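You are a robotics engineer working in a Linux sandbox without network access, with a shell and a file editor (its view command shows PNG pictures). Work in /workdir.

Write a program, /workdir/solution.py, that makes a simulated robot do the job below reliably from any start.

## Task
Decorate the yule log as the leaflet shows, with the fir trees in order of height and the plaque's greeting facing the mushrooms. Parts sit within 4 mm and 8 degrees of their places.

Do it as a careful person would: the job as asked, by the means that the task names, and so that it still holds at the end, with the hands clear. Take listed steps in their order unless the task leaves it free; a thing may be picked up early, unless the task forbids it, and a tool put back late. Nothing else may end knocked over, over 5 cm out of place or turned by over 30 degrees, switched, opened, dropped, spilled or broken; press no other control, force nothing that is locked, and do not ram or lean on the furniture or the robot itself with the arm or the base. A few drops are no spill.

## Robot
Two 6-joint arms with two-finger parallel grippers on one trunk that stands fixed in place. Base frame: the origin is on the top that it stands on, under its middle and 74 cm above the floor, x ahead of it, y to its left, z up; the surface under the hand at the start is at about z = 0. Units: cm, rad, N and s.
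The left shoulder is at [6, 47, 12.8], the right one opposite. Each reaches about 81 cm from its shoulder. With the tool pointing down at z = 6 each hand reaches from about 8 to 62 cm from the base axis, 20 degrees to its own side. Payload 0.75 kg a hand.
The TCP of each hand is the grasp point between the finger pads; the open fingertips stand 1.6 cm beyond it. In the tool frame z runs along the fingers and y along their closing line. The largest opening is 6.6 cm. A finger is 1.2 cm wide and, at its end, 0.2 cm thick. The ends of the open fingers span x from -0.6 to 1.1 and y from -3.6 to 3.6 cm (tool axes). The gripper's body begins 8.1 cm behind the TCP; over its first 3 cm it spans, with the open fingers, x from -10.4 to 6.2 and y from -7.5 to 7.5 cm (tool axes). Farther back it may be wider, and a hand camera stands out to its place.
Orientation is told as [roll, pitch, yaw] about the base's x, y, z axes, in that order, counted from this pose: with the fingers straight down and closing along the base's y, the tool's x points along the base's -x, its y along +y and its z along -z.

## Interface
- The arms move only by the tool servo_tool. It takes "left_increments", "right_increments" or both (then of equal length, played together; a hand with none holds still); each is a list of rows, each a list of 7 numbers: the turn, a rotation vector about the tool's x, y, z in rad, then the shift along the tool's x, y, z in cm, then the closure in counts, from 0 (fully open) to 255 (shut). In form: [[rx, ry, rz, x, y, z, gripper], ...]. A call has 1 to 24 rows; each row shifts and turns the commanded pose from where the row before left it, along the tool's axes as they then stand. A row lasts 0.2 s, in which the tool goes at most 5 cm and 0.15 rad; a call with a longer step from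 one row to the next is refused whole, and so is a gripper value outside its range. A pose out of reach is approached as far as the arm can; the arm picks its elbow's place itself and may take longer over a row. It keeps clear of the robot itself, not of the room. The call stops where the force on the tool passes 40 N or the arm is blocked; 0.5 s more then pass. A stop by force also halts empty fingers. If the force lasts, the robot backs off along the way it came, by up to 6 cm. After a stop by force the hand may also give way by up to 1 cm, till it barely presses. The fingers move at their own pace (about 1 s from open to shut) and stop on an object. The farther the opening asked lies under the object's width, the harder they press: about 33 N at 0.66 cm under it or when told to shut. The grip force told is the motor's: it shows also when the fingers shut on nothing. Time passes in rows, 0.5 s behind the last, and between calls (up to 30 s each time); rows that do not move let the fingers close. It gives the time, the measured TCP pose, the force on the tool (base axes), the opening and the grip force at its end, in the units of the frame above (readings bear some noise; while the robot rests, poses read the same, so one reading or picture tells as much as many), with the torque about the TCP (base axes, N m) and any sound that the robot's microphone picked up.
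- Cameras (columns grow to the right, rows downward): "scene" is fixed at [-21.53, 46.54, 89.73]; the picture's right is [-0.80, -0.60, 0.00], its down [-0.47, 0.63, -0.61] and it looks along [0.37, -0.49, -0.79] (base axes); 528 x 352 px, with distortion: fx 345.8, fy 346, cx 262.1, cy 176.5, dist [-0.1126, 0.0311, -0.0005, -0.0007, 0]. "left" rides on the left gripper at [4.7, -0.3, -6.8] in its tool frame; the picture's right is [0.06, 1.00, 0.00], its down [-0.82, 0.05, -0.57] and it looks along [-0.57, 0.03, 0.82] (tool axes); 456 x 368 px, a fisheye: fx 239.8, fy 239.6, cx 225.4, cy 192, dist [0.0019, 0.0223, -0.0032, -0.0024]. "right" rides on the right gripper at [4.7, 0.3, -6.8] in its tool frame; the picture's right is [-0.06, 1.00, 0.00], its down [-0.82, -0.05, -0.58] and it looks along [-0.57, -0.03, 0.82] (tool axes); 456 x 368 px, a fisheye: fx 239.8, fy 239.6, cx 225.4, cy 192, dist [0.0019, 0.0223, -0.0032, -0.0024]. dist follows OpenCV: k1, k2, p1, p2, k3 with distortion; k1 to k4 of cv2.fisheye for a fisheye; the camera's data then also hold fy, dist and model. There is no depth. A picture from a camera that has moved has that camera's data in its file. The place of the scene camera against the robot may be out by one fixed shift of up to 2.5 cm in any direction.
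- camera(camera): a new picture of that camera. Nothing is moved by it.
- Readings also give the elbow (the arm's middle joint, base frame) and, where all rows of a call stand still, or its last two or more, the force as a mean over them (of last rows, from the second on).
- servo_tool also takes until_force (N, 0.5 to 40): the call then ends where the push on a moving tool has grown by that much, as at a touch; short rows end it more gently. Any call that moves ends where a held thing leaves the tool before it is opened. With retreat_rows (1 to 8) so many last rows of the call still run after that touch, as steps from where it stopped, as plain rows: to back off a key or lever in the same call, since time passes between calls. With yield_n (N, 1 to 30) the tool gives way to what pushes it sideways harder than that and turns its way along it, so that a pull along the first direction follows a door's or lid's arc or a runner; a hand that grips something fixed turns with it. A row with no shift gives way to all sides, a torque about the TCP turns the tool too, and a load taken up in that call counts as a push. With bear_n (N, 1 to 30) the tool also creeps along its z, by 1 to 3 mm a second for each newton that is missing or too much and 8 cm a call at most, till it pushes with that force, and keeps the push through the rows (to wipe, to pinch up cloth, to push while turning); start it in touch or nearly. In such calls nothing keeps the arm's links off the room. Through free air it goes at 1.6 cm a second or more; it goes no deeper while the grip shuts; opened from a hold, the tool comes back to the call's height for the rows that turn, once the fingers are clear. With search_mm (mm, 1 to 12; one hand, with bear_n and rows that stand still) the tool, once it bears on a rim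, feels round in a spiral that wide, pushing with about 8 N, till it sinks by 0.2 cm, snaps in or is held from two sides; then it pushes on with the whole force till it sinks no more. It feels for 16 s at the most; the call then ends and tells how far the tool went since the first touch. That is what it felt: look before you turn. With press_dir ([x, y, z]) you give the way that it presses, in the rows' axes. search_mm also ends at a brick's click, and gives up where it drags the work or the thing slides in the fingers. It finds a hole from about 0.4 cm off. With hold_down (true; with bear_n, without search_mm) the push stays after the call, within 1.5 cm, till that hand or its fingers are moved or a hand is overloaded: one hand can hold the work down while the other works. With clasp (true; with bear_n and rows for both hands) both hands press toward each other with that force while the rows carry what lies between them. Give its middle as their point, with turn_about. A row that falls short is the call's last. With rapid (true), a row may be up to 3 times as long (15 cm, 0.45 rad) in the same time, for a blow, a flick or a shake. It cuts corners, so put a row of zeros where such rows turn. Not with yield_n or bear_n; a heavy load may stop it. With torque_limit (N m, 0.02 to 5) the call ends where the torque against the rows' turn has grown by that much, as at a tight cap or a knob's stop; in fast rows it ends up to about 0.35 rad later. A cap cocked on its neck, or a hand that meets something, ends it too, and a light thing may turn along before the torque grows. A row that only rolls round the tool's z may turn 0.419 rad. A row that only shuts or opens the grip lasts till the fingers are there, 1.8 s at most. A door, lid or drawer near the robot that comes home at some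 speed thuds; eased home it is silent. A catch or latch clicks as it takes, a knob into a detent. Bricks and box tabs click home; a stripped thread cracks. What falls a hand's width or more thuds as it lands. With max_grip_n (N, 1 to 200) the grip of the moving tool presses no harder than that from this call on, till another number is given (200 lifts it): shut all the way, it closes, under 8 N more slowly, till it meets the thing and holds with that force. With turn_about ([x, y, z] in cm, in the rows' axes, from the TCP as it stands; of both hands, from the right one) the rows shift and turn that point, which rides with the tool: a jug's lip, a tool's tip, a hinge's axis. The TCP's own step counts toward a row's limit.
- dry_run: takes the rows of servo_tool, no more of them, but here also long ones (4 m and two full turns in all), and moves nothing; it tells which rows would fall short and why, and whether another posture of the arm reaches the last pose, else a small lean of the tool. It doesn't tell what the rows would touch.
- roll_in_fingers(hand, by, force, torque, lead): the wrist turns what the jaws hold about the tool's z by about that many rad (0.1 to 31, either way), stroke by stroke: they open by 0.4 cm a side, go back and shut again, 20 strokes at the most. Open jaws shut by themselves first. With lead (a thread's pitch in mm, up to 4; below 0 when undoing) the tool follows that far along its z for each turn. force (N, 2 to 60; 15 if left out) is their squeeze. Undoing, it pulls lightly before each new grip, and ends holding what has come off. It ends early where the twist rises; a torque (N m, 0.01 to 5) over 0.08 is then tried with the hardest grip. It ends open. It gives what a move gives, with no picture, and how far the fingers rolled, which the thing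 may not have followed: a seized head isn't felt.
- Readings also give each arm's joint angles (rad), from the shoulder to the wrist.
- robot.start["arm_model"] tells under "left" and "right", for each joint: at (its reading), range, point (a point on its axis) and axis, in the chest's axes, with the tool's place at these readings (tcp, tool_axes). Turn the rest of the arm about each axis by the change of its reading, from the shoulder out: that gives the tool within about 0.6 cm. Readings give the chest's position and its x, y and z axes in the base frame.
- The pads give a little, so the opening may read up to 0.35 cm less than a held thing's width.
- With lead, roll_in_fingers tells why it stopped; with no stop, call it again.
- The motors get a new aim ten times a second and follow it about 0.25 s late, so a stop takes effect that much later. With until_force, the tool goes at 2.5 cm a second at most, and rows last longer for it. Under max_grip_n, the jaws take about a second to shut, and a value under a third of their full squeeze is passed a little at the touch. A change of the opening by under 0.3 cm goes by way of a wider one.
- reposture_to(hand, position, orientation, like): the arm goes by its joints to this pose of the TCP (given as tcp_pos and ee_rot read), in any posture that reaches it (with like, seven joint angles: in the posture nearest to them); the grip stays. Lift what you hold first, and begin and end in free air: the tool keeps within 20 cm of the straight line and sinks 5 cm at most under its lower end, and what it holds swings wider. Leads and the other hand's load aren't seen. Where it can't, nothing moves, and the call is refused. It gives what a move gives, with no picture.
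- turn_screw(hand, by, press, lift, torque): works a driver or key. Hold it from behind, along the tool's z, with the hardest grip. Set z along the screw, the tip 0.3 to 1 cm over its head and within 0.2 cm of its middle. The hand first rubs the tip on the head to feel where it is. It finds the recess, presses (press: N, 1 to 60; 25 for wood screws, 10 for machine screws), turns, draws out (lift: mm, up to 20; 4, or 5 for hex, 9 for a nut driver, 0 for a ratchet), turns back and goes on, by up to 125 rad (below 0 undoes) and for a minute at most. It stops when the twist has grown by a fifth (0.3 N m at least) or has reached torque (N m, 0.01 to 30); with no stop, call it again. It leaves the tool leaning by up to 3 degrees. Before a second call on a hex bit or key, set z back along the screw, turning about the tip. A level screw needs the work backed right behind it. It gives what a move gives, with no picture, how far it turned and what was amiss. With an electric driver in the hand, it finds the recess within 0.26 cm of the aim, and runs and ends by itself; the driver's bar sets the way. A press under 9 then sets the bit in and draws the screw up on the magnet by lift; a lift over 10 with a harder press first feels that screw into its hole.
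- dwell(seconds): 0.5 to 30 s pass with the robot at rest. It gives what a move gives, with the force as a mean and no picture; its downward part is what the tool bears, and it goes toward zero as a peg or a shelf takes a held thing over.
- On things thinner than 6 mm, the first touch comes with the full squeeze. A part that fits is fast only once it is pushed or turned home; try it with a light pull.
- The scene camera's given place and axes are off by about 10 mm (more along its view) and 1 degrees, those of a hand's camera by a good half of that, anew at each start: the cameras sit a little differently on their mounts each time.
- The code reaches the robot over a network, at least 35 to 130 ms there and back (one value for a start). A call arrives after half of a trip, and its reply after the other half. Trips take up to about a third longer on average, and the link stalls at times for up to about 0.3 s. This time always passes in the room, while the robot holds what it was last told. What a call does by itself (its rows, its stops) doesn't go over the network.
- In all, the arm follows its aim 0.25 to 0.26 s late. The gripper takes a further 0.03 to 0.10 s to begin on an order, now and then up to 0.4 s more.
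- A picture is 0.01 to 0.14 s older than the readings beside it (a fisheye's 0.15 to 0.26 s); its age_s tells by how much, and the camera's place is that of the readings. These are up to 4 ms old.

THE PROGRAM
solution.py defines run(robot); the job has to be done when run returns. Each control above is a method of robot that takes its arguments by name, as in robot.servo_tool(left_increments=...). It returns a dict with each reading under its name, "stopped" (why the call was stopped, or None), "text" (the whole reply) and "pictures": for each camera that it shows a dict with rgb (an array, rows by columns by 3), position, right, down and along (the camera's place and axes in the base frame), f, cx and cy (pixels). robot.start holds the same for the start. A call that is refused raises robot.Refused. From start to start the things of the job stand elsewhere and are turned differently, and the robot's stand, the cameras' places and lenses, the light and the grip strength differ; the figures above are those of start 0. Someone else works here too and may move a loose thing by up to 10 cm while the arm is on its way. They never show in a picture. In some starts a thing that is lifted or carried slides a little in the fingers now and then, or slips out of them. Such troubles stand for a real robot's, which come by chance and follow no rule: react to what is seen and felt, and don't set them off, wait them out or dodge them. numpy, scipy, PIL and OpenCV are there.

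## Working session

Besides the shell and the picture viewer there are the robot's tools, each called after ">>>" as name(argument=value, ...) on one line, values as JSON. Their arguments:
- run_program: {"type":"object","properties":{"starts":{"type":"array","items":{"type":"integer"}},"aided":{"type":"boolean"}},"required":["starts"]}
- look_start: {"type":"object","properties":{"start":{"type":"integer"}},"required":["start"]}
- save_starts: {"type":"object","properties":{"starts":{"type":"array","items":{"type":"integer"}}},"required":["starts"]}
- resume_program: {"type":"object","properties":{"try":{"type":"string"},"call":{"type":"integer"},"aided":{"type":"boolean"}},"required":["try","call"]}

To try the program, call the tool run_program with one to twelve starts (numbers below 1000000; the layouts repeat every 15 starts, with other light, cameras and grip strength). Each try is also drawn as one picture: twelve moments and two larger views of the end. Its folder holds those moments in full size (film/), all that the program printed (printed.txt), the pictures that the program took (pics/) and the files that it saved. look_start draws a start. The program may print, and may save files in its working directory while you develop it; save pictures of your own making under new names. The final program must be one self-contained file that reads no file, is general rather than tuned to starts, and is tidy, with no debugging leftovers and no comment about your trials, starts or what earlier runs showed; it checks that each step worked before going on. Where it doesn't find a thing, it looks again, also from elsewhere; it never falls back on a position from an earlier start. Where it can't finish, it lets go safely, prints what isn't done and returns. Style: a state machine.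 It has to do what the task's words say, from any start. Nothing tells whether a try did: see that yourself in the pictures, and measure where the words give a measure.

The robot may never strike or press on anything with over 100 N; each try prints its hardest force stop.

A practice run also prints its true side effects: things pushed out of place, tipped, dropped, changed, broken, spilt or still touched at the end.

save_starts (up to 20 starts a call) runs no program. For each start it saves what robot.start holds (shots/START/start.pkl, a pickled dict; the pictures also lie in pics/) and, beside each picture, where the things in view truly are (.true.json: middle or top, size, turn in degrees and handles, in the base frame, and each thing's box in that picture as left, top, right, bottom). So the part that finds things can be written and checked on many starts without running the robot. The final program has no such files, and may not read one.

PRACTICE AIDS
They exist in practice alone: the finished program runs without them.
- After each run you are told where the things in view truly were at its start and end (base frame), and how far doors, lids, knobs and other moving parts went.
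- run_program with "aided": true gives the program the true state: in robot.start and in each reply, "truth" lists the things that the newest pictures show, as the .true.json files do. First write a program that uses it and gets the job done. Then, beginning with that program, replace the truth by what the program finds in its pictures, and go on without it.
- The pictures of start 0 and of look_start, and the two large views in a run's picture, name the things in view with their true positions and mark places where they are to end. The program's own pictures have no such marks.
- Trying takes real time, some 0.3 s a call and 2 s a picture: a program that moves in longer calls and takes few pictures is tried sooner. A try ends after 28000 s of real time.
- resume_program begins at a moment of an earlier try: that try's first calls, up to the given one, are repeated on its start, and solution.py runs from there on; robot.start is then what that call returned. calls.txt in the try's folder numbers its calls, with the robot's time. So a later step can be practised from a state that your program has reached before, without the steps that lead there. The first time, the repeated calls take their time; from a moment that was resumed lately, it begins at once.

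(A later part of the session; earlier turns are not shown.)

```bash
cd /workdir; cat src/28_colour.py src/30_vision.py
```

```text
# ---------------------------------------------------------------- colours

TABLE_GREY = 100.0


def ramp(values, low, high):
    return np.clip((values - low) / (high - low), 0, 1)


def colour_layer(rgb, colour):
    """For each pixel of a balanced picture, from 0 to 1, how much it has that colour."""
    red, green, blue = np.log(rgb + 8).transpose(2, 0, 1)
    warm, yellow, light = red - green, green - blue, rgb.mean(axis=2) / TABLE_GREY
    if colour in ("gold", "not gold"):
        gold = ramp(yellow - warm + 0.3 * ramp(light, 1.4, 1.9), 0.1, 0.45) * ramp(yellow, 0.04, 0.1)
        return gold if colour == "gold" else 1 - gold * ramp(green, 2.7, 4.9)
    return {
        "any": lambda: 0 * light,
        "dark": lambda: ramp(rgb.max(axis=2) / TABLE_GREY, 0.8, 0.45),
        "white": lambda: ramp(rgb[..., 1] / TABLE_GREY, 0.4, 1.6),
        "peg": lambda: ramp(rgb[..., 1] / TABLE_GREY, 0.35, 0.8),
        "green": lambda: ramp(-warm, 0.08, 0.35),
        "red": lambda: ramp(warm - 0.5 * yellow, 0.15, 0.55) * ramp(rgb[..., 0] / TABLE_GREY, 0.2, 0.45),
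        "pale": lambda: ramp(yellow, 0.03, 0.07) * ramp(yellow, 0.45, 0.3) * ramp(warm, 0.24, 0.16) * ramp(light, 0.5, 0.8),
        "cream": lambda: ramp(yellow, 0.04, 0.11) * ramp(yellow, 0.45, 0.3) * ramp(warm, 0.24, 0.16) * ramp(light, 0.15, 0.3),
        "ivory": lambda: ramp(yellow, 0.12, 0.2) * ramp(yellow, 0.5, 0.35) * ramp(warm, 0.26, 0.18) * ramp(light, 0.45, 0.75),
        "brown": lambda: ramp(warm, 0.12, 0.26) * ramp(yellow - warm, 0.5, 0.3) * ramp(warm - yellow, 0.5, 0.3),
        "wood": lambda: ramp(warm, 0.1, 0.2) * ramp(warm, 0.45, 0.33) * ramp(yellow, 0.2, 0.32) * ramp(yellow, 0.7, 0.55),
    }[colour]()


# ---------------------------------------------------------------- seeing

class Picture:
    """A picture of a hand's camera, with the colours balanced so that the table is grey."""

    def __init__(self, data, eye, q, gap):
        self.eye, self.q, self.gap = eye, q, gap
        self.raw = data["rgb"].astype(np.float32)
        self.focal, self.centre = np.array([data["f"], data["fy"]]), np.array([data["cx"], data["cy"]])
        self.bend = np.r_[1.0, data["dist"]]
        self.size = np.array(self.raw.shape[1::-1])
        self.refresh()

    def refresh(self):
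        """Takes up the camera's present calibration."""
        self.tool = self.eye.chain.true_pose(self.q)
        self.pose = self.tool @ self.eye.mount
        self.fingers = fingers_of(self.tool, self.gap)
        self.rgb = cv2.GaussianBlur(self.raw * self.eye.gain.astype(np.float32), (0, 0), 0.7)
        self.layers = {}

    def layer(self, colour):
        if colour not in self.layers:
            self.layers[colour] = colour_layer(self.rgb, colour).astype(np.float32)
        return self.layers[colour]

    def project(self, points):
        local = apply(inverse(self.pose), points)
        off = np.hypot(local[..., 0], local[..., 1]) + 1e-9
        angle = np.minimum(np.arctan2(off, local[..., 2]), 1.5)
        scale = angle * np.polyval(self.bend[::-1], angle ** 2) / off
        return self.centre + self.focal * local[..., :2] * scale[..., None]

    def rays(self, pixels):
        flat = (np.asarray(pixels, float) - self.centre) / self.focal
        off = np.linalg.norm(flat, axis=-1, keepdims=True) + 1e-9
        angle = off
        for _ in range(6):
            angle = off / np.polyval(self.bend[::-1], angle ** 2)
        return np.concatenate([flat / off * np.sin(angle), np.cos(angle)], axis=-1) @ self.pose[:3, :3].T

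    def on_level(self, pixels, height):
        rays = self.rays(pixels)
        return self.pose[:3, 3] + rays * ((height - self.pose[2, 3]) / np.minimum(rays[..., 2:], -1e-3))

    def shows(self, pixels, margin=4):
        inside = np.all((pixels > margin) & (pixels < self.size - 1 - margin), axis=-1)
        return inside & (np.linalg.norm(pixels - self.centre, axis=-1) < 250 - margin)

    def first_met(self, pixels, things):
        """The distance, the thing's number and the colour of what each pixel's ray meets first."""
        rays = self.rays(pixels)
        depth, owner = np.full(len(rays), np.inf), np.full(len(rays), -1)
        colour = np.full(len(rays), None)
        for number, thing in enumerate(things):
            eye, local = apply(inverse(thing.pose), self.pose[:3, 3]), rays @ thing.pose[:3, :3]
            for solid in thing.shape.solids:
                met = solid.depth(eye, local)
                nearer = met < depth
                depth[nearer], owner[nearer], colour[nearer] = met[nearer], number, solid.colour
        return depth, owner, colour

    def sees(self, points, things=()):
        """Which points lie in the picture with nothing in front of them."""
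        pixels = self.project(points)
        depth = self.first_met(pixels, [*self.fingers, *things])[0]
        return self.shows(pixels) & (depth > np.linalg.norm(points - self.pose[:3, 3], axis=1) - 0.2)


def sample(image, pixels):
    flat = pixels.reshape(-1, pixels.shape[-2], 2).astype(np.float32)
    values = cv2.remap(image, flat[..., 0], flat[..., 1], cv2.INTER_CUBIC, borderMode=cv2.BORDER_REPLICATE)
    return values.reshape(pixels.shape[:-1] + image.shape[2:])


class Edges:
    """The points on a thing's outline and marks that a picture should show, in the thing's frame."""

    def __init__(self, picture, thing, others=(), spacing=4.0, hidden=True, plain=False):
        self.picture = picture
        eye = apply(inverse(thing.pose), picture.pose[:3, 3])
        parts = [(*solid.outline(eye, spacing / picture.focal[0]), solid.colour)
                 for solid in thing.shape.solids if solid.colour]
        parts = [(*part[:3], np.full(len(part[0]), part[3], object), np.ones(len(part[0]), bool)) for part in parts]
        if thing.shape.marks:
            parts.append((*thing.shape.marks, np.zeros(len(thing.shape.marks[0]), bool)))
        points, tangents, outward, colours, outline = (np.concatenate(column) for column in zip(*parts))
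        pixels = picture.project(apply(thing.pose, points))
        along = picture.project(apply(thing.pose, points + 0.01 * tangents)) - pixels
        normals = unit(along[:, ::-1] * (1, -1))
        away = picture.project(apply(thing.pose, points + 0.01 * unit(outward))) - pixels
        normals *= np.sign((normals * away).sum(axis=1, keepdims=True))
        keep = picture.shows(pixels)
        if hidden and keep.any():
            k = np.flatnonzero(keep)
            things = [thing, *picture.fingers, *others]
            probes = np.concatenate([pixels[k] + by * normals[k] for by in (-1.5, 0.5, 3.0)])
            depth, owner, colour = (v.reshape(3, -1) for v in picture.first_met(probes, things))
            distance = np.linalg.norm(points[k] - eye, axis=1)
            inside = (owner[0] == 0) & (colour[0] == colours[k])
            clear = np.all((depth[1:] > distance - np.where(owner[1:] == 0, 0.9, 0.1)) & (colour[1:] != colours[k]), axis=0)
            clear &= (colours[k] != "not gold") | (colour[2] == "gold")
            open_mark = np.all((depth > distance - 1.2) & ((owner == 0) | (depth > distance)), axis=0)
            keep[k] = np.where(outline[k], inside & clear, open_mark)
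        self.points, self.colours = points[keep], np.where(plain, "any", colours[keep])
        self.pixels, self.normals = pixels[keep], normals[keep]
        self.distances = np.linalg.norm(self.points - eye, axis=1)

    def across(self, pixels):
        """Each point's own layer at the given pixels (points along the last axis but one)."""
        values = np.zeros(pixels.shape[:-1])
        for colour in set(self.colours):
            k = self.colours == colour
            values[..., k] = sample(self.picture.layer(colour), pixels[..., k, :])
        return values

    def measure(self, reach):
        """How many pixels outward, up to reach, each edge truly lies, and whether it was found."""
        if not len(self.points):
            return np.zeros(0), np.zeros(0, bool)
        steps = np.arange(-reach - 3, reach + 3.01, 0.5)
        pixels = self.pixels + steps[:, None, None] * self.normals
        rgb, share = sample(self.picture.rgb, pixels), self.across(pixels)
        slope = np.linalg.norm(rgb[2:] - rgb[:-2], axis=-1)[3:-3]
        fall = np.maximum(share[:-8] - share[8:], share[2:-6] - share[6:-2]) + (self.colours == "any")
        steps = steps[4:-4]
        before, here, after = slope[:-2], slope[1:-1], slope[2:]
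        good = (here >= before) & (here >= after) & (here > 2.5) & (fall[1:-1] > 0.25)
        score = good * fall[1:-1] * np.sqrt(here) * np.exp(-0.5 * (steps[1:-1, None] / reach) ** 2)
        best = score.argmax(axis=0), np.arange(len(self.points))
        bend = np.minimum(before[best] - 2 * here[best] + after[best], -1e-6)
        return steps[1:-1][best[0]] + 0.25 * (before[best] - after[best]) / bend, score[best] > 0

    def agreement(self, poses, slack):
        """For each pose of the thing, from -1 to 1, how well the colours change within slack of its edges."""
        if len(self.points) < 5:
            return np.zeros(len(poses))
        scores, by = [], np.maximum(2.0, 0.8 * slack * self.picture.focal[0] / self.distances)[:, None]
        for chunk in np.array_split(poses, 1 + len(poses) // 2000):
            pixels = self.picture.project(np.einsum("kij,nj->kni", chunk[:, :3, :3], self.points) + chunk[:, None, :3, 3])
            fall = self.across(pixels - by * self.normals) - self.across(pixels + by * self.normals)
            scores.append((fall * self.picture.shows(pixels)).mean(axis=1))
        return np.concatenate(scores)


class Fit:
    """A thing's pose drawn onto its edges in a picture.

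    spread says how far the pose may be from the given one, as six deviations or their covariance: shifts and
    turns along the axes of the pivot, which is the thing's own pose if none is given.
    A plain fit takes edges of any colour.
    """

    def __init__(self, picture, thing, spread, reaches=(8, 5, 3, 2), others=(), pivot=None, hidden=True, plain=False):
        self.picture, self.shape, self.others = picture, thing.shape, others
        self.pivot = thing.pose if pivot is None else pivot
        self.local = inverse(self.pivot) @ thing.pose
        stiffness = np.linalg.inv(spread if np.ndim(spread) == 2 else variances(spread))
        self.twist = np.zeros(6)
        for reach in reaches:
            edges = Edges(picture, Thing(thing.shape, self.moved(self.twist)), others, hidden=hidden, plain=plain)
            offsets, found = edges.measure(reach)
            points, normals = edges.points[found], edges.normals[found]
            seen = edges.pixels[found] + offsets[found, None] * normals

            def misses(twist):
                return ((picture.project(apply(self.moved(twist), points)) - seen) * normals).sum(axis=1)

            miss = misses(self.twist)
            J = np.array([(misses(self.twist + 1e-5 * axis) - miss) / 1e-5 for axis in np.eye(6)]).T
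            step = np.zeros(6)
            for scale in np.maximum(reach / np.array([1.0, 2.0, 3.0, 4.0]), 0.5):
                weight = 1 / (1 + ((miss + J @ step) / scale) ** 2) / (2 * scale) ** 2
                self.information = J.T @ (J * weight[:, None])
                self.doubt = np.linalg.inv(self.information + stiffness)
                step = -self.doubt @ (J.T @ (weight * miss) + stiffness @ self.twist)
            self.twist = self.twist + step
        self.pose = self.moved(self.twist)
        self.from_camera = inverse(picture.pose) @ self.pose
        self.expected = len(edges.points)
        self.matched = int((np.abs(miss + J @ step) < 1.3).sum())
        self.share = self.matched / max(self.expected, 1)

    def moved(self, twist):
        return self.pivot @ from_twist(twist) @ self.local

    def holds(self, count=12, share=0.55):
        """Whether enough of the outline lies on edges of its colour; where sheen spoils that, other edges count too."""
        return self.matched >= count and (self.share >= share or (self.share >= 0.6 * share and self.cover() > 0.8))

    def cover(self):
        """The share of the outline that lies on edges of any colour."""
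        offsets, found = Edges(self.picture, Thing(self.shape, self.pose), self.others, plain=True).measure(2)
        return (found & (np.abs(offsets) < 1.3)).sum() / max(len(found), 1)


def fit_either(picture, thing, others, pivot, narrow, wide):
    """The fit, by colours or plain, that lies best on the edges; one in the wide spread has to be clearly better."""
    options = [(Fit(picture, thing, spread, reaches, others, pivot, plain=plain), handicap + 0.015 * plain)
               for spread, reaches, handicap in ((narrow, (7, 4, 3, 2), 0.0), (wide, (14, 10, 6, 4, 3, 2), 0.09))
               for plain in (False, True)]
    return max(options, key=lambda option: option[0].cover() - option[1])[0]


def slid(pictures, thing, reach, step, turns=(0.0,), others=()):
    """The pose, of those slid and turned on the table around the thing's, that suits the pictures best."""
    slides = np.arange(-reach, reach + 1e-6, step)
    best, best_pose = -1.0, thing.pose
    for turn in turns:
        turned = Thing(thing.shape, pose(thing.pose[:3, 3], (0, 0, turn)) @ shifted(thing.pose, -thing.pose[:3, 3]))
        poses = np.array([shifted(turned.pose, (x, y, 0)) for x in slides for y in slides])
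        scores = sum(Edges(picture, turned, others, spacing=6.0).agreement(poses, step) for picture in pictures)
        if scores.max() > best:
            best, best_pose = scores.max(), poses[scores.argmax()]
    return best_pose, best / len(pictures)


def blobs(picture, colour, height, level=0.5):
    """The patches of a colour, largest first, each as its points on the level of that height."""
    mask = cv2.morphologyEx((picture.layer(colour) > level).astype(np.uint8), cv2.MORPH_OPEN, np.ones((3, 3)))
    count, labels, stats, _ = cv2.connectedComponentsWithStats(mask)
    out = []
    for label in 1 + np.argsort(-stats[1:, cv2.CC_STAT_AREA]):
        if stats[label, cv2.CC_STAT_AREA] >= 20:
            out.append(picture.on_level(np.argwhere(labels == label)[:, ::-1], height))
    return out


class Eye:
    """A hand's camera: its place on the hand and its colour balance."""

    MOUNTS = {"left": [4.522, -0.289, -6.846, -0.4932, -0.4657, 1.4595],
              "right": [4.532, 0.29, -6.85, -0.4741, -0.503, 1.574]}

    def __init__(self, name, chain):
        self.name, self.chain = name, chain
        self.mount = from_twist(self.MOUNTS[name])
        self.gain = np.ones(3)

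    def calibrate(self, pictures):
        self.balance(pictures)
        self.find_mount(pictures)
        for picture in pictures:
            picture.refresh()

    def balance(self, pictures):
        """Takes the table, the commonest thing around the robot's foot, for grey."""
        floor = np.array([(x, y, 0) for x in range(0, 24) for y in range(-36, 37)], float)
        colours = np.vstack([sample(p.raw, p.project(floor[p.sees(floor)])[None])[0] for p in pictures
                             if p.sees(floor).any()])
        plain = colours[(np.ptp(colours, axis=1) < 0.25 * colours.max(axis=1)) & (colours.min(axis=1) > 45)]
        self.gain = TABLE_GREY / np.median(plain, axis=0)

    def find_mount(self, pictures):
        """Finds the camera's place on the hand from the open fingers' edges."""
        nominal = from_twist(self.MOUNTS[self.name])
        spread = np.array([0.4, 0.4, 0.5, 0.008, 0.008, 0.008])
        information, pull = np.diag(1 / spread ** 2), np.zeros(6)
        fits = []
        for picture in pictures:
            self.mount = nominal
            picture.refresh()
            fingers = Thing(finger_edges(FULL_GAP), picture.tool)
            fits.append(Fit(picture, fingers, spread, (40, 30, 20, 12, 8, 5, 3, 2, 2), pivot=picture.pose, hidden=False))
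        for fit in fits:
            if fit.matched > 0.8 * max(other.matched for other in fits):
                information += fit.information
                pull += (fit.information + np.diag(1 / spread ** 2)) @ fit.twist
        self.mount = nominal @ inverse(from_twist(np.linalg.solve(information, pull)))
```

```bash
cd /workdir; cat src/35_finding.py src/40_planning.py
```

```text
# ---------------------------------------------------------------- finding things

TABLE_AREA = np.array([[-7.0, -56.0], [44.0, 56.0]])


def on_table(points):
    return np.all((points[..., :2] > TABLE_AREA[0]) & (points[..., :2] < TABLE_AREA[1]), axis=-1)


def upright(T, height=0.0):
    return flat_pose(T[0, 3], T[1, 3], yaw_of(T), height)


def search_log(picture, others=()):
    """The log's pose from one picture, with nothing known of its place."""
    gold = [points for points in blobs(picture, "gold", BOARD_TOP) if len(points) > 250 and on_table(points).all()]
    if not gold:
        return None
    guess = Thing(LOG, flat_pose(*np.median(np.vstack(gold[:2]), axis=0)[:2] + (3, 0)))
    guess.pose, _ = slid([picture], guess, 12, 0.8, np.radians(np.arange(-24, 25, 4)), others)
    return refit_log(picture, guess.pose, 1.5, others)


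def refit_log(picture, near, reach, others=()):
    """The log's fit with all six freedoms, as seen by a camera that may be some degrees out."""
    guess = Thing(LOG, near)
    guess.pose, _ = slid([picture], guess, reach, 0.3, np.radians(np.arange(-8, 9, 2)), others)
    fit = Fit(picture, guess, (2, 2, 1.5, 0.06, 0.06, 0.06), (10, 8, 6, 4, 3, 2, 2), others)
    return fit if fit.holds(80, 0.6) else None


def calibrate(sightings):
    """Finds the arms' joint offsets and sags, and the log's pose, from (picture, fit) pairs of the log."""
    chains = list({picture.eye.name: picture.eye.chain for picture, _ in sightings}.values())
    unexplained = np.diag(np.square([0.07, 0.07, 0.07, 0.003, 0.003, 0.003]))
    views = []
    for picture, fit in sightings:
        doubt = np.linalg.inv(fit.information + np.eye(6)) + unexplained
        views.append((picture, fit.from_camera, np.linalg.cholesky(np.linalg.inv(doubt)).T))
    spread = np.tile([0.035] * 6 + [0.015] * 3, len(chains))

    def misses(v):
        out = [v[3:] / spread]
        for picture, seen, weight in views:
            k = 3 + 9 * chains.index(picture.eye.chain)
            tool = picture.eye.chain.true_pose(picture.q, v[k:k + 9])
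            out.append(weight @ to_twist(inverse(tool @ picture.eye.mount @ seen) @ flat_pose(*v[:3])))
        return np.concatenate(out)

    first = sightings[0][1].pose
    best = least_squares(misses, np.r_[first[0, 3], first[1, 3], yaw_of(first), 0 * spread], loss="soft_l1", f_scale=2.0)
    for k, chain in enumerate(chains):
        chain.calibration = best.x[3 + 9 * k:12 + 9 * k]
    return flat_pose(*best.x[:3])


def sight_log(pictures):
    """(picture, fit) pairs for those pictures of one camera that show the log; each one improves the calibration."""
    first = next(((picture, fit) for picture in pictures if (fit := search_log(picture))), None)
    sightings = [first] if first else []
    for picture in pictures:
        if sightings and picture is not first[0]:
            near = calibrate(sightings)
            picture.refresh()
            if fit := refit_log(picture, near, 3.0):
                sightings.append((picture, fit))
    return sightings


ON_TABLE = (0.6, 0.6, 0.12, 0.004, 0.004, 0.05)
IN_PLACE, OUT_OF_PLACE = (0.1, 0.1, 0.08, 0.015, 0.015, 0.015), (0.4, 0.4, 0.5, 0.12, 0.12, 0.08)


def refit(picture, thing, others, reach=0.0, spread=ON_TABLE, turns=(0.0,)):
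    """The fit of a thing that rests about where it is thought to be."""
    near = slid([picture], thing, reach, 0.25, turns, others)[0] if reach else thing.pose
    return Fit(picture, Thing(thing.shape, near), spread, (6, 4, 3, 2), others)


def find_leaflet(pictures, log):
    """The leaflet stands behind the log; its foot and sides are searched for there."""
    guess = Thing(LEAFLET, log.pose @ pose((14, 0, 0)))
    for reach, step, turns in ((14, 1.0, np.arange(-12, 13, 3)), (4, 0.5, (-2, 0, 2)), (0.8, 0.2, (-1, 0, 1))):
        guess.pose, score = slid(pictures, guess, reach, step, np.radians(turns), [log])
    return guess if score > 0.12 else None


def find_mast(pictures):
    """The calibrated frame may be shifted a little against the robot's own, so the mast is found by its foot."""
    mast = Thing(MAST)
    pictures = [picture for picture in pictures if picture.sees(np.array([[4.0, 0, 4.4]]))[0]]
    for reaches in ((12, 8, 5, 3, 2), (6, 4, 3, 2)):
        fits = [Fit(picture, mast, (1.5, 0.5, 0.05, 0.002, 0.002, 0.002), reaches) for picture in pictures]
        if places := [fit.pose[:2, 3] for fit in fits if fit.holds(10, 0.7)]:
            mast.pose = flat_pose(*np.median(places, axis=0))
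    return mast.pose


def free_of(point, things, margin=0.0):
    return bool(on_table(point)) and all(thing.distance(point) > margin for thing in things)


def find_holder(pictures, shape, others):
    """The rack or the block, by its colour and outline; it may be turned end for end."""
    best = None
    for picture in pictures:
        for points in blobs(picture, shape.colour, shape.height)[:6]:
            points = points[on_table(points)][::3]
            for other in others:
                points = points[other.distance(points) > 0.5]
            if len(points) < 150:
                continue
            centre, sides, angle = cv2.minAreaRect(points[:, :2].astype(np.float32))
            if not (12 < max(sides) < 25 and 4.5 < min(sides) < 14):
                continue
            guess = Thing(shape, flat_pose(*centre, np.radians(angle + 90 * (sides[0] > sides[1]))))
            guess.pose, _ = slid([picture], guess, 2.4, 0.4, np.radians([-8, -4, 0, 4, 8]), others)
            fit = refit(picture, guess, others)
            if fit.holds(40, 0.45) and (best is None or fit.matched * fit.share > best.matched * best.share):
                best = fit
    return None if best is None else Thing(shape, upright(best.pose))


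def find_in_holder(pictures, holder, shapes, pitch, floor, others):
    """Which of the shapes stands in which of a holder's three places, and just where."""
    places = [holder.pose @ pose((0, k * pitch, floor)) for k in (-1, 0, 1)]
    near = sorted(pictures, key=lambda p: -p.sees(np.array([T[:3, 3] for T in places]), others).sum()
                  + np.linalg.norm(p.pose[:3, 3] - holder.middle) / 100)[:3]

    def arranged(order):
        return [Thing(shape, T) for shape, T in zip(order, places) if shape]

    def suits(things):
        return sum(slid([p], thing, 0.4, 0.2, others=[holder, *others, *(t for t in things if t is not thing)])[1]
                   for thing in things for p in near)

    things = max(map(arranged, set(itertools.permutations([*shapes, None, None, None][:3]))), key=suits)
    found = []
    for thing in things:
        rest = [holder, *others, *(t for t in things if t is not thing)]
        fit = max((refit(p, thing, rest, spread=(0.4, 0.25, 0.1, 0.004, 0.004, 0.02)) for p in near),
                  key=lambda f: f.matched * f.share)
        if fit.holds(10, 0.5):
            found.append(Thing(thing.shape, upright(fit.pose, floor)))
    return found


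def find_standing(pictures, shape, others):
    """All things of a round shape that stand on the table."""
    fits = []
    for picture in pictures:
        for points in blobs(picture, shape.colour, shape.height / 2):
            middle = np.median(points, axis=0)
            size = np.percentile(np.linalg.norm(points - middle, axis=1), 90)
            if not (0.5 * shape.radius < size < 2.2 * shape.radius and free_of(middle, others, 0.5)
                    and np.linalg.norm(middle - picture.pose[:3, 3]) < 50 and picture.sees(middle[None], others)[0]):
                continue
            fit = refit(picture, Thing(shape, flat_pose(*middle[:2])), others, reach=0.75)
            if fit.holds(10, 0.7):
                fits.append(fit)
    found = []
    for fit in sorted(fits, key=lambda f: -f.matched * f.share):
        if all(np.linalg.norm(fit.pose[:2, 3] - thing.pose[:2, 3]) > 1.8 * shape.radius for thing in found):
            found.append(Thing(shape, upright(fit.pose)))
    return found


def lettering(picture, plaque, side, others):
    """The area of one face of the plaque in the picture, and how much dark writing shows on it."""
    fit = refit(picture, plaque, others, 1.25)
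    plaque = Thing(PLAQUE, fit.pose)
    face = apply(plaque.pose, [(x, side * 0.26, z) for x in np.linspace(-2.2, 2.2, 40) for z in np.linspace(1.7, 3.5, 16)])
    if not (fit.holds() and picture.sees(face[::13], [plaque, *others]).all()):
        return 0.0, 0.0
    pixels = picture.project(face)
    light = sample(picture.rgb[..., 1], pixels[None])[0].reshape(40, 16)
    return cv2.contourArea(cv2.convexHull(pixels.astype(np.float32))), float(np.std(light / np.median(light, axis=0)))


def greeting_side(pictures, plaque, others):
    """Towards which of its own y directions the plaque's greeting faces (-1 or 1), or None if that doesn't show."""
    writing = {}
    for side in (-1, 1):
        area, contrast = max((lettering(picture, plaque, side, others) for picture in pictures
                              if side * apply(inverse(plaque.pose), picture.pose[:3, 3])[1] > 1), default=(0, 0))
        if area > 300:
            writing[side] = contrast
    if len(writing) == 1:
        writing[-next(iter(writing))] = 0.065
    if not writing or max(writing.values()) < 1.3 * min(writing.values()):
        return None
    return max(writing, key=writing.get)


# ---------------------------------------------------------------- keeping clear

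LINK = Shape("link", [lathe([(3.2, -2), (3.2, 32)], sides=8)])
PALM_SKIN, LINK_SKIN = PALM.skin(1.4), LINK.skin(3.0)
FINGER_SKIN = FINGERS[1].skin(0.8)
# The robot refuses to bring a hand, as its joints read, into the mast or this zone around its own base.
BASE_ZONE = Shape("base zone", [lathe([(12.15, 0), (12.15, 9.3)], sides=8)])
TRAVEL_ROOM, LEAST_ROOM, AMPLE_ROOM = 1.8, 0.3, 1.4
REST = (18, 34, 26, -60, -5)


def link_pose(a, b):
    axis = np.cross(UP, b - a)
    return pose(a, unit(axis) * np.arctan2(np.linalg.norm(axis), (b - a)[2]))


def body_of(chain, q, gap):
    """An arm as things that the other arm keeps clear of."""
    tool, _, joints = chain.frames(q + chain.errors(q))
    return [*fingers_of(tool, gap), Thing(PALM, tool), Thing(LINK, link_pose(joints[2], joints[4]))]


class Planner:
    """Postures and routes for one arm, with a given opening and load, among obstacles."""

    def __init__(self, chain, obstacles, gap, load=None):
        self.chain, self.obstacles = chain, obstacles
        fingers = FINGER_SKIN + (0, gap / 2, 0)
        cargo = np.zeros((0, 3)) if load is None else apply(load.pose, load.shape.skin(0.8))
        self.hand = np.vstack([fingers, fingers * (1, -1, 1), PALM_SKIN])
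        self.points = np.vstack([cargo, self.hand])
        self.zones = [Thing(BASE_ZONE, flat_pose(*chain.points[0, :2], np.pi / 8)), Thing(MAST)]
        self.allowance = np.r_[np.interp(self.points[:, 2], (-16, -7, 0, 1.6), (2.0, 1.3, 0.45, 0.25)),
                               np.full(len(LINK_SKIN), 2.5)]

    def room(self, q, allowance):
        """For the robot's own rule, the table and each obstacle: its distance from the arm, in allowances."""
        tool, _, joints = self.chain.frames(q + self.chain.errors(q))
        points = np.vstack([apply(tool, self.points), apply(link_pose(joints[2], joints[4]), LINK_SKIN)])
        allowance = np.broadcast_to(allowance, len(points))
        read = apply(self.chain.read_pose(q), self.hand)
        apart = min(zone.distance(read).min() for zone in self.zones)
        out = [LEAST_ROOM + (0.02 + 0.7 * apart if apart > 0 else max(0.02 + 0.05 * apart, 0) + min(apart + 0.4, 0)),
               (points[:, 2] / allowance).min()]
        for thing in self.obstacles:
            away = points - apply(thing.pose, thing.shape.centre)
            near = np.einsum("ij,ij->i", away, away) < (thing.shape.extent + 3.5) ** 2
            out.append((thing.distance(points[near]) / allowance[near]).min() if near.any() else AMPLE_ROOM)
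        return np.minimum(out, AMPLE_ROOM)

    def stance(self, tool, *more):
        """What it costs to work at a pose and go on from there to more; infinite if it can't be done."""
        q = self.chain.posture(tool)
        if q is None:
            return np.inf
        rooms, strain = [], 0.0
        for T in (tool, *more):
            q = self.chain.solve_true(T, q)
            if q is None or not self.chain.allows(q, 0.12) or q[2] < 0.45:
                return np.inf
            rooms.append(self.room(q, self.allowance))
            if rooms[-1].min() < LEAST_ROOM:
                return np.inf
            stretch = 2 * max(0.9 - q[2], 0) ** 2 + (max(0.72 - q[2], 0) / 0.07) ** 2
            strain = max(strain, stretch + max(0.7 - q[4], 0) + 0.02 * q[5] ** 2 + 0.1 * q[3] ** 2)
        least = np.min(rooms, axis=0)
        return strain + (np.square(AMPLE_ROOM - least) / np.minimum(1.5 * least, 1)).sum()

    def waypoints(self, start, end):
        ends = [self.chain.true_pose(q) for q in (start, end)]
        shifts = [rise * UP for rise in (2.5, 5, 8, 12, 17)] + [(x, y, 2.5) for x, y in ((-5, 0), (-3, 5), (-3, -5), (4, 0))]
        found = [self.chain.solve_true(shifted(T, shift), q) for T, q in zip(ends, (start, end)) for shift in shifts]
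        rest = self.chain.viewpoint(*REST)
        found.append(self.chain.posture(rest))
        for T in (*ends, self.chain.true_pose((start + end) / 2), rest):
            for place in itertools.product((13, 19), self.chain.side * np.array([6, 16, 26]), (17, 24)):
                found.append(self.chain.posture(shifted(T, place - T[:3, 3])))
        return [q for q in found if q is not None and self.chain.allows(q)]

    def route(self, start, end, step):
        """Joint readings, about step apart at the hand, of a short way that keeps clear; None if there is none."""
        nodes = np.array([start, end, *self.waypoints(start, end)])
        places = np.array([self.chain.true_pose(q)[:3, 3] for q in nodes])
        lengths = np.maximum(np.linalg.norm(places[:, None] - places, axis=2), 14 * np.abs(nodes[:, None] - nodes).max(axis=2))
        costs = lengths + 4 + 0.1 * (places[:, 2:] + places[:, 2])
        tight = np.array([self.room(q, TRAVEL_ROOM) for q in (start, end)])

        def between(a, b, spacing):
            return np.linspace(nodes[a], nodes[b], int(lengths[a, b] / spacing) + 2)[1:]

        def is_clear(q):
            off = np.linalg.norm(places[:2] - self.chain.true_pose(q)[:3, 3], axis=1, keepdims=True)
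            return np.all(self.room(q, TRAVEL_ROOM) >= np.minimum((tight - 0.15 + 0.06 * off).min(axis=0), 1.0))

        checked = set()
        while True:
            total, before = dijkstra(costs, indices=0, return_predecessors=True)
            if np.isinf(total[1]):
                return None
            legs, node = [], 1
            while node:
                legs.insert(0, (before[node], node))
                node = before[node]
            for a, b in legs:
                if (a, b) not in checked and not all(is_clear(q) for q in between(a, b, 1.5)):
                    costs[a, b] = costs[b, a] = np.inf
                    break
                checked.add((a, b))
            else:
                return [q for a, b in legs for q in (*between(a, b, step), nodes[b])]


# ---------------------------------------------------------------- grips and seats

CONTACT = np.array([0.32, 0.0, 1.15])
ROUND, TWO_WAYS, ONE_WAY = np.radians(np.arange(0, 360, 10)), (0.0, np.pi), (0.0,)
HOLE_DEPTH, SLOT_DEPTH, SOCKET_DEPTH = 2.38, 1.2, 0.72
LEAD = 0.95


def grip(point, tilt, heading=0):
    """The tool's pose in a part's frame, with the pads closing on that point."""
    return tool_pose(point, heading, tilt) @ pose(-CONTACT)


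def grips(point, tilts, heading=0, cost=0.0, best=25):
    """Grips with their costs; best is the tilt at which the camera has the best view of the held part."""
    return [(cost + ((tilt - best) / 35) ** 2, grip(point, tilt, heading)) for tilt in tilts]


def round_grips(above, tilts, best=25):
    """Grips on a round part that keep the fingertips above that height."""
    return [option for tilt, angle in zip(tilts, np.radians(tilts))
            for option in grips((0, 0, above + 0.47 * np.cos(angle) + 0.5 * abs(np.sin(angle))), [tilt], best=best)]


class Kind:
    """How a shape is handled: its grips, the turns that change nothing, its width between the pads,
    how deep it goes into its seat and, if it is flat, half its length."""

    def __init__(self, grips, turns, width, depth, half=0.0):
        self.grips, self.width, self.depth, self.half = grips, width, depth, half
        self.turns = [flat_pose(0, 0, turn) for turn in turns]
        self.open_gap, self.loose_gap = min(width + 2.2, FULL_GAP), width + 1.0

    def entering(self, grip, inward=0.3, lean=1.0):
        """How the part stands against its seat as it enters: a flat one leads with the corner that the camera sees."""
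        if not self.half:
            return np.eye(4)
        near = np.sign(apply(grip, (4.5, 0, -7))[0])
        corner = np.array([near * self.half, 0, 0])
        return pose(corner - (near * inward, 0, 0), (0, near * lean * LEAD / self.half / 2, 0)) @ pose(-corner)


TILTS, FINE_TILTS = (-15, -5, 5, 15, 25, 35), (-25, -15, -5, 1, 5, 9, 15, 25, 35)
KINDS = {PLATE: Kind(grips((-2.9, 0, 7.15), range(5, 56, 10)) + grips((2.9, 0, 7.15), (-25, -15), cost=1.0),
                     TWO_WAYS, 0.6, 1.24, 4.0),
         PLAQUE: Kind(grips((-0.6, 0, 2.6), TILTS) + grips((0.6, 0, 2.6), TILTS, 180), ONE_WAY, 0.5, SLOT_DEPTH, 3.05),
         STEM: Kind(round_grips(0.8, FINE_TILTS), ROUND, 2.08, RING_TOP - BOARD_TOP),
         CAP: Kind(round_grips(0.15, FINE_TILTS), ROUND, 3.4, SOCKET_DEPTH),
         **{tree: Kind(round_grips(2.62, (5, 15, 25, 33, 40), best=45), ROUND, 2 * tree.radius, HOLE_DEPTH)
            for tree in TREES}}


class Seat:
    """The place of one part, in the frame of its anchor, and the side from which the part comes down to it."""

    def __init__(self, name, shape, anchor, local, aside=(0, 0, 0)):
        self.name, self.shape, self.anchor, self.local = name, shape, anchor, local
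        self.aside, self.part = np.array(aside, float), None

    @property
    def pose(self):
        return self.anchor.pose @ self.local


def leaflet_steps(log):
    """The seats, grouped by the leaflet's steps and in their order."""
    sides = ("left", "middle", "right")
    return [[Seat(f"{name} end plate", PLATE, log, flat_pose(LOG_X, side * GROOVE_Y, 0, BOARD_TOP), (0, 0.9 * side, 0))
             for name, side in (("left", 1), ("right", -1))],
            *([Seat(f"{name} fir tree", tree, log, flat_pose(LOG_X, y, 0, LOG_TOP - HOLE_DEPTH))]
              for name, tree, y in zip(("tall", "medium", "small"), TREES, HOLES_Y)),
            [Seat("plaque", PLAQUE, log, flat_pose(LOG_X, SLOT_Y, -np.pi / 2, LOG_TOP - SLOT_DEPTH))],
            [Seat(f"{name} stem", STEM, log, flat_pose(*at, 0, BOARD_TOP)) for name, at in zip(sides, RINGS)],
            [Seat(f"{name} cap", CAP, log, flat_pose(*at, 0, BOARD_TOP + STEM.height - SOCKET_DEPTH))
             for name, at in zip(sides, RINGS)]]
```

```bash
cd /workdir; cat src/45_hands.py src/50_bench.py
```

```text
# ---------------------------------------------------------------- hands

JUST_GRIPPED = variances((0.15, 0.06, 0.15, 0.01, 0.012, 0.01))
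HELD_FAST = variances((0.02, 0.03, 0.02, 0.005, 0.002, 0.005))
MAY_HAVE_SLID, SLIDE = variances((0.1, 0.02, 0.1, 0.005, 0.02, 0.005)), 0.45


def camera_pose(data):
    axes = np.transpose([data["right"], data["down"], data["along"]])
    return pose(data["position"], Rotation.from_matrix(axes).as_rotvec())


class Hand(Arm):
    """An arm with its camera and the part that it holds."""

    def __init__(self, robot, name):
        super().__init__(robot, name)
        self.eye = Eye(name, self.chain)
        self.load, self.doubt = None, JUST_GRIPPED
        self.tool_from_camera = inverse(camera_pose(robot.start["pictures"][name])) @ self.chain.read_pose(self.q)

    def look(self):
        data = self.robot.camera(camera=self.name)["pictures"][self.name]
        q = self.chain.solve(camera_pose(data) @ self.tool_from_camera, self.q)
        self.q = self.q if q is None else q
        return Picture(data, self.eye, self.q, self.gap)

    def sweep(self, view):
        """Goes straight to a viewpoint high above everything, and looks."""
        goal = self.chain.viewpoint(*view)
        if self.pose[0, 3] > 24:
            self.go(shifted(self.pose, (-7, 0, np.clip(27 - self.pose[2, 3], 0, 4))))
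        path = self.line(goal, self.chain.posture(goal))
        if path:
            self.follow(path)
        return self.look()

    def way_out(self):
        """A small step away from its own base or the mast, if the hand has come that near to one."""
        planner = Planner(self.chain, [], self.gap)
        points = apply(self.chain.read_pose(self.q), planner.hand)
        zone = min(planner.zones, key=lambda zone: zone.distance(points).min())
        nearest = points[zone.distance(points).argmin()]
        return unit((nearest - zone.pose[:3, 3]) * (1, 1, 0)) * (zone.distance(nearest) < 0.3)

    def carried(self):
        return Thing(self.load.shape, self.pose @ self.load.pose)

    def putting(self, target, height=0.0):
        """The tool's pose that has the held part that high over the target."""
        return shifted(target, height * UP) @ inverse(self.load.pose)

    def poise(self, target, height):
        """Brings the held part exactly over the target, coming down to that height as it does."""
        for _ in range(6):
            miss = self.carried().pose[:3, 3] - target[:3, 3]
            if np.hypot(*miss[:2]) < 0.05 and miss[2] < height + 0.13:
                return
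            self.go(self.putting(target, max(height, miss[2] - 0.25)))

    def lower(self, target, end):
        """Lowers the held part in small steps to that height over the target, and tells how far above it it stays."""
        start = self.carried().pose[2, 3] - target[2, 3]
        for height in np.linspace(start, end, int((start - end) / 0.4) + 2)[1:]:
            self.go(self.putting(target, height), step=0.25, free=False)
            reached = self.carried().pose[2, 3] - target[2, 3]
            if reached > height + 0.45:
                break
        return reached - end

    def see_load(self, picture, others):
        """Finds anew how the held part lies between the fingers; it may have slid down."""
        if not self.holds():
            raise Trouble(f"the {self.load.shape.kind} has left the fingers")
        self.doubt = self.doubt + HELD_FAST
        down = SLIDE * np.r_[picture.tool[2, :3] * (1, 0, 1), 0, 0, 0]
        fit = fit_either(picture, self.carried(), others, picture.tool @ pose(CONTACT),
                         self.doubt, self.doubt + MAY_HAVE_SLID + np.outer(down, down))
        if fit.holds(10, 0.45):
            self.load.pose, self.doubt = inverse(picture.tool) @ fit.pose, fit.doubt

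    def holds(self):
        return self.gap > 0.45 * KINDS[self.load.shape].width

    def grasp(self, part, others):
        held = inverse(self.pose) @ part.pose
        self.set_gap(0)
        if abs(self.gap - KINDS[part.shape].width + 0.13) > 0.3:
            raise Trouble(f"the {part.shape.kind} is not between the fingers")
        self.load = Thing(part.shape, shifted(held, (0, -apply(held, (0, 0, part.shape.height / 2))[1], 0)))
        self.doubt = JUST_GRIPPED
        self.see_load(self.look(), others)

    def let_go(self, gap):
        """Stops pressing, then opens the fingers."""
        self.follow([self.q], free=False)
        self.load = None
        self.set_gap(gap)


# ---------------------------------------------------------------- the bench

HOVER, LOOK_HEIGHT = 1.6, 4.5
HANDOVER_COST, HOPELESS = 5, 100
DRAWN_BACK = pose((0, 0, -LOOK_HEIGHT))
HOLDERS = {RACK: ([PLATE, PLATE, PLAQUE], RACK_PITCH, RACK_FLOOR), BLOCK: (TREES, BLOCK_PITCH, 0.6)}


class Move:
    """One grip on a part: the hand, the grip in the part's frame, and the part's poses before and after."""

    def __init__(self, cost, hand, grip, source, target):
        self.cost, self.hand, self.grip, self.source, self.target = cost, hand, grip, source, target


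def cost_of(moves):
    return sum(move.cost for move in moves) if moves else HOPELESS


class Bench:
    """What is known to stand where, and how the hands get about among it."""

    def __init__(self, robot):
        self.hands = [Hand(robot, "left"), Hand(robot, "right")]
        self.mast, self.log, self.leaflet = Thing(MAST), Thing(LOG), None
        self.fixtures = [self.mast, Thing(WALL),
                         *(Thing(ARM_BASE, flat_pose(*hand.chain.points[0, :2])) for hand in self.hands)]
        self.steps = leaflet_steps(self.log)
        self.seats = [seat for step in self.steps for seat in step]
        self.holders, self.loose = [], []
        self.shunned = []

    def things(self, *without):
        placed = [seat.part for seat in self.seats if seat.part]
        return [thing for thing in (*self.fixtures, self.log, self.leaflet, *self.holders, *self.loose, *placed)
                if thing is not None and thing not in without]

    def other(self, hand):
        return self.hands[hand is self.hands[0]]

    def lacking(self, shape):
        """How many parts of a shape are still needed and not known to be anywhere."""
        return (sum(seat.shape is shape and not seat.part for seat in self.seats)
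                - sum(part.shape is shape for part in self.loose))

    # ------------------------------------------------------------ keeping track

    def see_seat(self, picture, seat, others=()):
        """A seat's pose as this picture shows it, or None; that is what counts for the hand that took the picture."""
        anchor = seat.anchor
        others, near = [*self.things(anchor), *others], anchor.pose
        for reach in (0, 1.5, 11):
            if reach:
                near = slid([picture], anchor, reach, 0.25 + reach / 25, np.radians(np.arange(-3, 4) * (1 + reach / 2)), others)[0]
            fit = Fit(picture, Thing(anchor.shape, near), (0.4, 0.4, 0.25, 0.006, 0.006, 0.02), (10, 6, 4, 3, 2, 2),
                      others, pivot=near @ pose(seat.local[:3, 3]))
            if fit.holds(30, 0.55):
                anchor.pose = upright(fit.pose)
                for filled in (other for other in self.seats if other.part):
                    filled.part.pose = filled.pose
                return fit.pose @ seat.local
        return None

    def take_stock(self, pictures, shapes):
        """Brings the holders, and the parts of these shapes that stand in them or on the table, up to date."""
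        for shape, (contents, pitch, floor) in HOLDERS.items():
            if set(contents) & set(shapes):
                old = [holder for holder in self.holders if holder.shape is shape]
                held = [part for part in self.loose if part.shape in contents and any(
                    holder.distance(part.pose[:3, 3]) < 0.5 for holder in old)]
                holder = find_holder(pictures, shape, self.things(*old, *held))
                if holder:
                    self.loose = [part for part in self.loose if part not in held]
                    self.holders = [holder, *(other for other in self.holders if other not in old)]
                    wanted = [kind for kind in set(contents) for _ in range(self.lacking(kind))]
                    self.loose += find_in_holder(pictures, holder, wanted, pitch, floor, self.things(holder))
        for shape in {STEM, CAP} & set(shapes):
            old = [part for part in self.loose if part.shape is shape]
            found = find_standing(pictures, shape, self.things(*old))
            self.loose = found + [part for part in self.loose if part not in old or (
                all(np.linalg.norm(part.middle - new.middle) > 2 * shape.radius for new in found)
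                and sum(picture.sees(part.middle[None], self.things(part))[0] for picture in pictures) < 2)]

    # ------------------------------------------------------------ moving about

    def travel(self, hand, goal):
        other = self.other(hand)
        obstacles = self.things() + body_of(other.chain, other.q, other.gap) + ([other.carried()] if other.load else [])
        end = hand.chain.posture(goal)
        path = None if end is None else Planner(hand.chain, obstacles, hand.gap, hand.load).route(
            hand.q, end, 2.5 if hand.load else 3.5)
        if path is None:
            raise Trouble(f"the {hand.name} arm finds no clear way")
        hand.follow(path)

    def rest(self, hand):
        rest = hand.chain.viewpoint(*REST)
        if np.linalg.norm(hand.pose[:3, 3] - rest[:3, 3]) > 3:
            self.travel(hand, rest)

    def look_at(self, point, headings, tilt, distance):
        """Pictures of a point, one along about each heading (degrees) for which an empty hand finds a place."""
        pictures = []
        for heading in headings:
            options = []
            for hand in (hand for hand in self.hands if not hand.load):
                planner = Planner(hand.chain, self.things(), FULL_GAP)
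                for turn, lean, back in itertools.product((0, -25, 25), (0, -15, -30), (0, 4)):
                    view = grip(point, tilt + lean, heading + turn) @ pose((0, 0, -distance - back))
                    cost = planner.stance(view, shifted(view, -UP), shifted(view, 2 * UP))
                    options.append((cost + abs(turn) / 60 - lean / 30 + back / 10 - hand.chain.side * point[1] / 8, hand, view))
            for cost, hand, view in sorted(options, key=lambda option: option[0])[:3]:
                if cost < np.inf:
                    with contextlib.suppress(Trouble):
                        self.rest(self.other(hand))
                        self.travel(hand, view)
                        hand.set_gap(FULL_GAP)
                        pictures.append(hand.look())
                        break
        return pictures

    # ------------------------------------------------------------ planning

    def stances(self, shape, at, obstacles, seat=None):
        """For each hand and grip: the least cost of picking a part up at a pose, or of putting it into the seat
        there, and the turned pose that gives that cost."""
        kind = KINDS[shape]
        planners = {hand: Planner(hand.chain, obstacles, kind.loose_gap if seat else kind.open_gap) for hand in self.hands}

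        def cost(hand, turned, grip):
            more = [shifted(turned @ grip, LOOK_HEIGHT * UP)]
            if seat and kind.half:
                entering = turned @ kind.entering(grip) @ grip
                more += [shifted(entering, (kind.depth - 0.6) * UP), shifted(entering, seat.aside + (kind.depth + HOVER) * UP)]
            tried = sum(who is hand and np.abs(inverse(tool) @ turned @ grip - np.eye(4)).max(axis=0) @ (1, 1, 1, 0.1) < 0.8
                        for who, tool in self.shunned)
            return planners[hand].stance(turned @ grip, *more) + 3 * tried

        return {hand: [min(((cost(hand, at @ turn, grip), at @ turn) for turn in kind.turns), key=lambda pair: pair[0])
                       for _, grip in kind.grips] for hand in self.hands}

    def meeting(self, shape, giver, taker, given, taken, obstacles):
        """The cheapest pose in the air at which one hand can take the part from the other."""
        gap, best = KINDS[shape].open_gap, (np.inf, None)
        giving = Planner(giver.chain, obstacles, gap)
        for x, y, yaw in itertools.product((15, 19), (-5, 5), np.radians(np.arange(0, 360, 30))):
            at = flat_pose(x, y, yaw, 11.0)
            cost = giving.stance(at @ given, at @ given @ DRAWN_BACK)
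            if cost < best[0]:
                body = body_of(giver.chain, giver.chain.posture(at @ given), gap)
                cost += Planner(taker.chain, obstacles + body, gap).stance(at @ taken, at @ taken @ DRAWN_BACK)
                best = min(best, (cost, at), key=lambda pair: pair[0])
        return best

    def handover(self, shape, picks, places, obstacles):
        kind, options = KINDS[shape], []
        skin = np.vstack([PALM_SKIN, *(apply(finger.pose, finger.shape.skin(0.8)) for finger in fingers_of(np.eye(4), 1.5))])
        for giver in self.hands:
            taker = self.other(giver)
            for (i, (_, given)), (j, (cost, taken)), turn in itertools.product(enumerate(kind.grips), enumerate(kind.grips), kind.turns):
                cost += picks[giver][i][0] + places[taker][j][0] + 0.2 * kind.grips[i][0]
                if cost < np.inf:
                    points = apply(turn @ taken, skin)
                    apart = min(thing.distance(points).min() for thing in (Thing(PALM, given), *fingers_of(given, 1.5)))
                    if apart > 1.0:
                        options.append((cost + max(2.5 - apart, 0), giver, taker, i, j, turn))
        for cost, giver, taker, i, j, turn in sorted(options, key=lambda option: option[0])[:8]:
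            given, taken = kind.grips[i][1], turn @ kind.grips[j][1]
            extra, at = self.meeting(shape, giver, taker, given, taken, obstacles)
            if at is not None:
                return [Move(cost, giver, given, picks[giver][i][1], at),
                        Move(extra + HANDOVER_COST, taker, taken, at, places[taker][j][1] @ inverse(turn))]
        return None

    def single(self, shape, picks, places):
        """The cheapest way to bring a part from one pose to another in one grip."""
        return min((Move(cost + pick[0] + place[0], hand, grip, pick[1], place[1]) for hand in self.hands
                    for (cost, grip), pick, place in zip(KINDS[shape].grips, picks[hand], places[hand])),
                   key=lambda move: move.cost)

    def parking(self, part, picks, places):
        """A free place in the part's holder from which it can be gripped better, and the move that brings it there."""
        shape, obstacles, best = part.shape, self.things(part), (np.inf, None, None)
        for holder in self.holders:
            contents, pitch, floor = HOLDERS[holder.shape]
            for k, turn in itertools.product((-1, 0, 1), TWO_WAYS if shape in contents else ()):
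                spot = Seat(shape.kind, shape, holder, flat_pose(0, k * pitch, turn, floor))
                if all(other.distance(spot.pose[:3, 3]) > 1.5 for other in self.loose if other is not part):
                    there = self.single(shape, picks, self.stances(shape, spot.pose, obstacles, spot))
                    onward = self.single(shape, self.stances(shape, spot.pose, obstacles), places)
                    best = min(best, (there.cost + onward.cost, spot, [there]), key=lambda option: option[0])
        return best[1:]

    def plan(self, parts, seats):
        """The seat to fill next, the part for it, and the moves that bring it there."""
        shape = seats[0].shape
        picks = {part: self.stances(shape, part.pose, self.things(part)) for part in parts}
        places = {seat: self.stances(shape, seat.pose, self.things(*parts), seat) for seat in seats}
        ways = {}
        for part, seat in itertools.product(parts, seats):
            move = self.single(shape, picks[part], places[seat])
            passed = self.handover(shape, picks[part], places[seat], self.things(part)) if move.cost > HANDOVER_COST else None
            ways[part, seat] = min(passed, [move], key=cost_of)
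        count = min(len(parts), len(seats))
        pairs = min((list(zip(some, chosen)) for some in itertools.permutations(parts, count)
                     for chosen in itertools.combinations(seats, count)),
                    key=lambda pairs: sum(cost_of(ways[pair]) for pair in pairs))
        part, seat = max(pairs, key=lambda pair: cost_of(ways[pair]) if ways[pair] else -1)
        if not ways[part, seat]:
            spot, moves = self.parking(part, picks[part], places[seat])
            return spot or seat, part, moves
        return seat, part, ways[part, seat]
```

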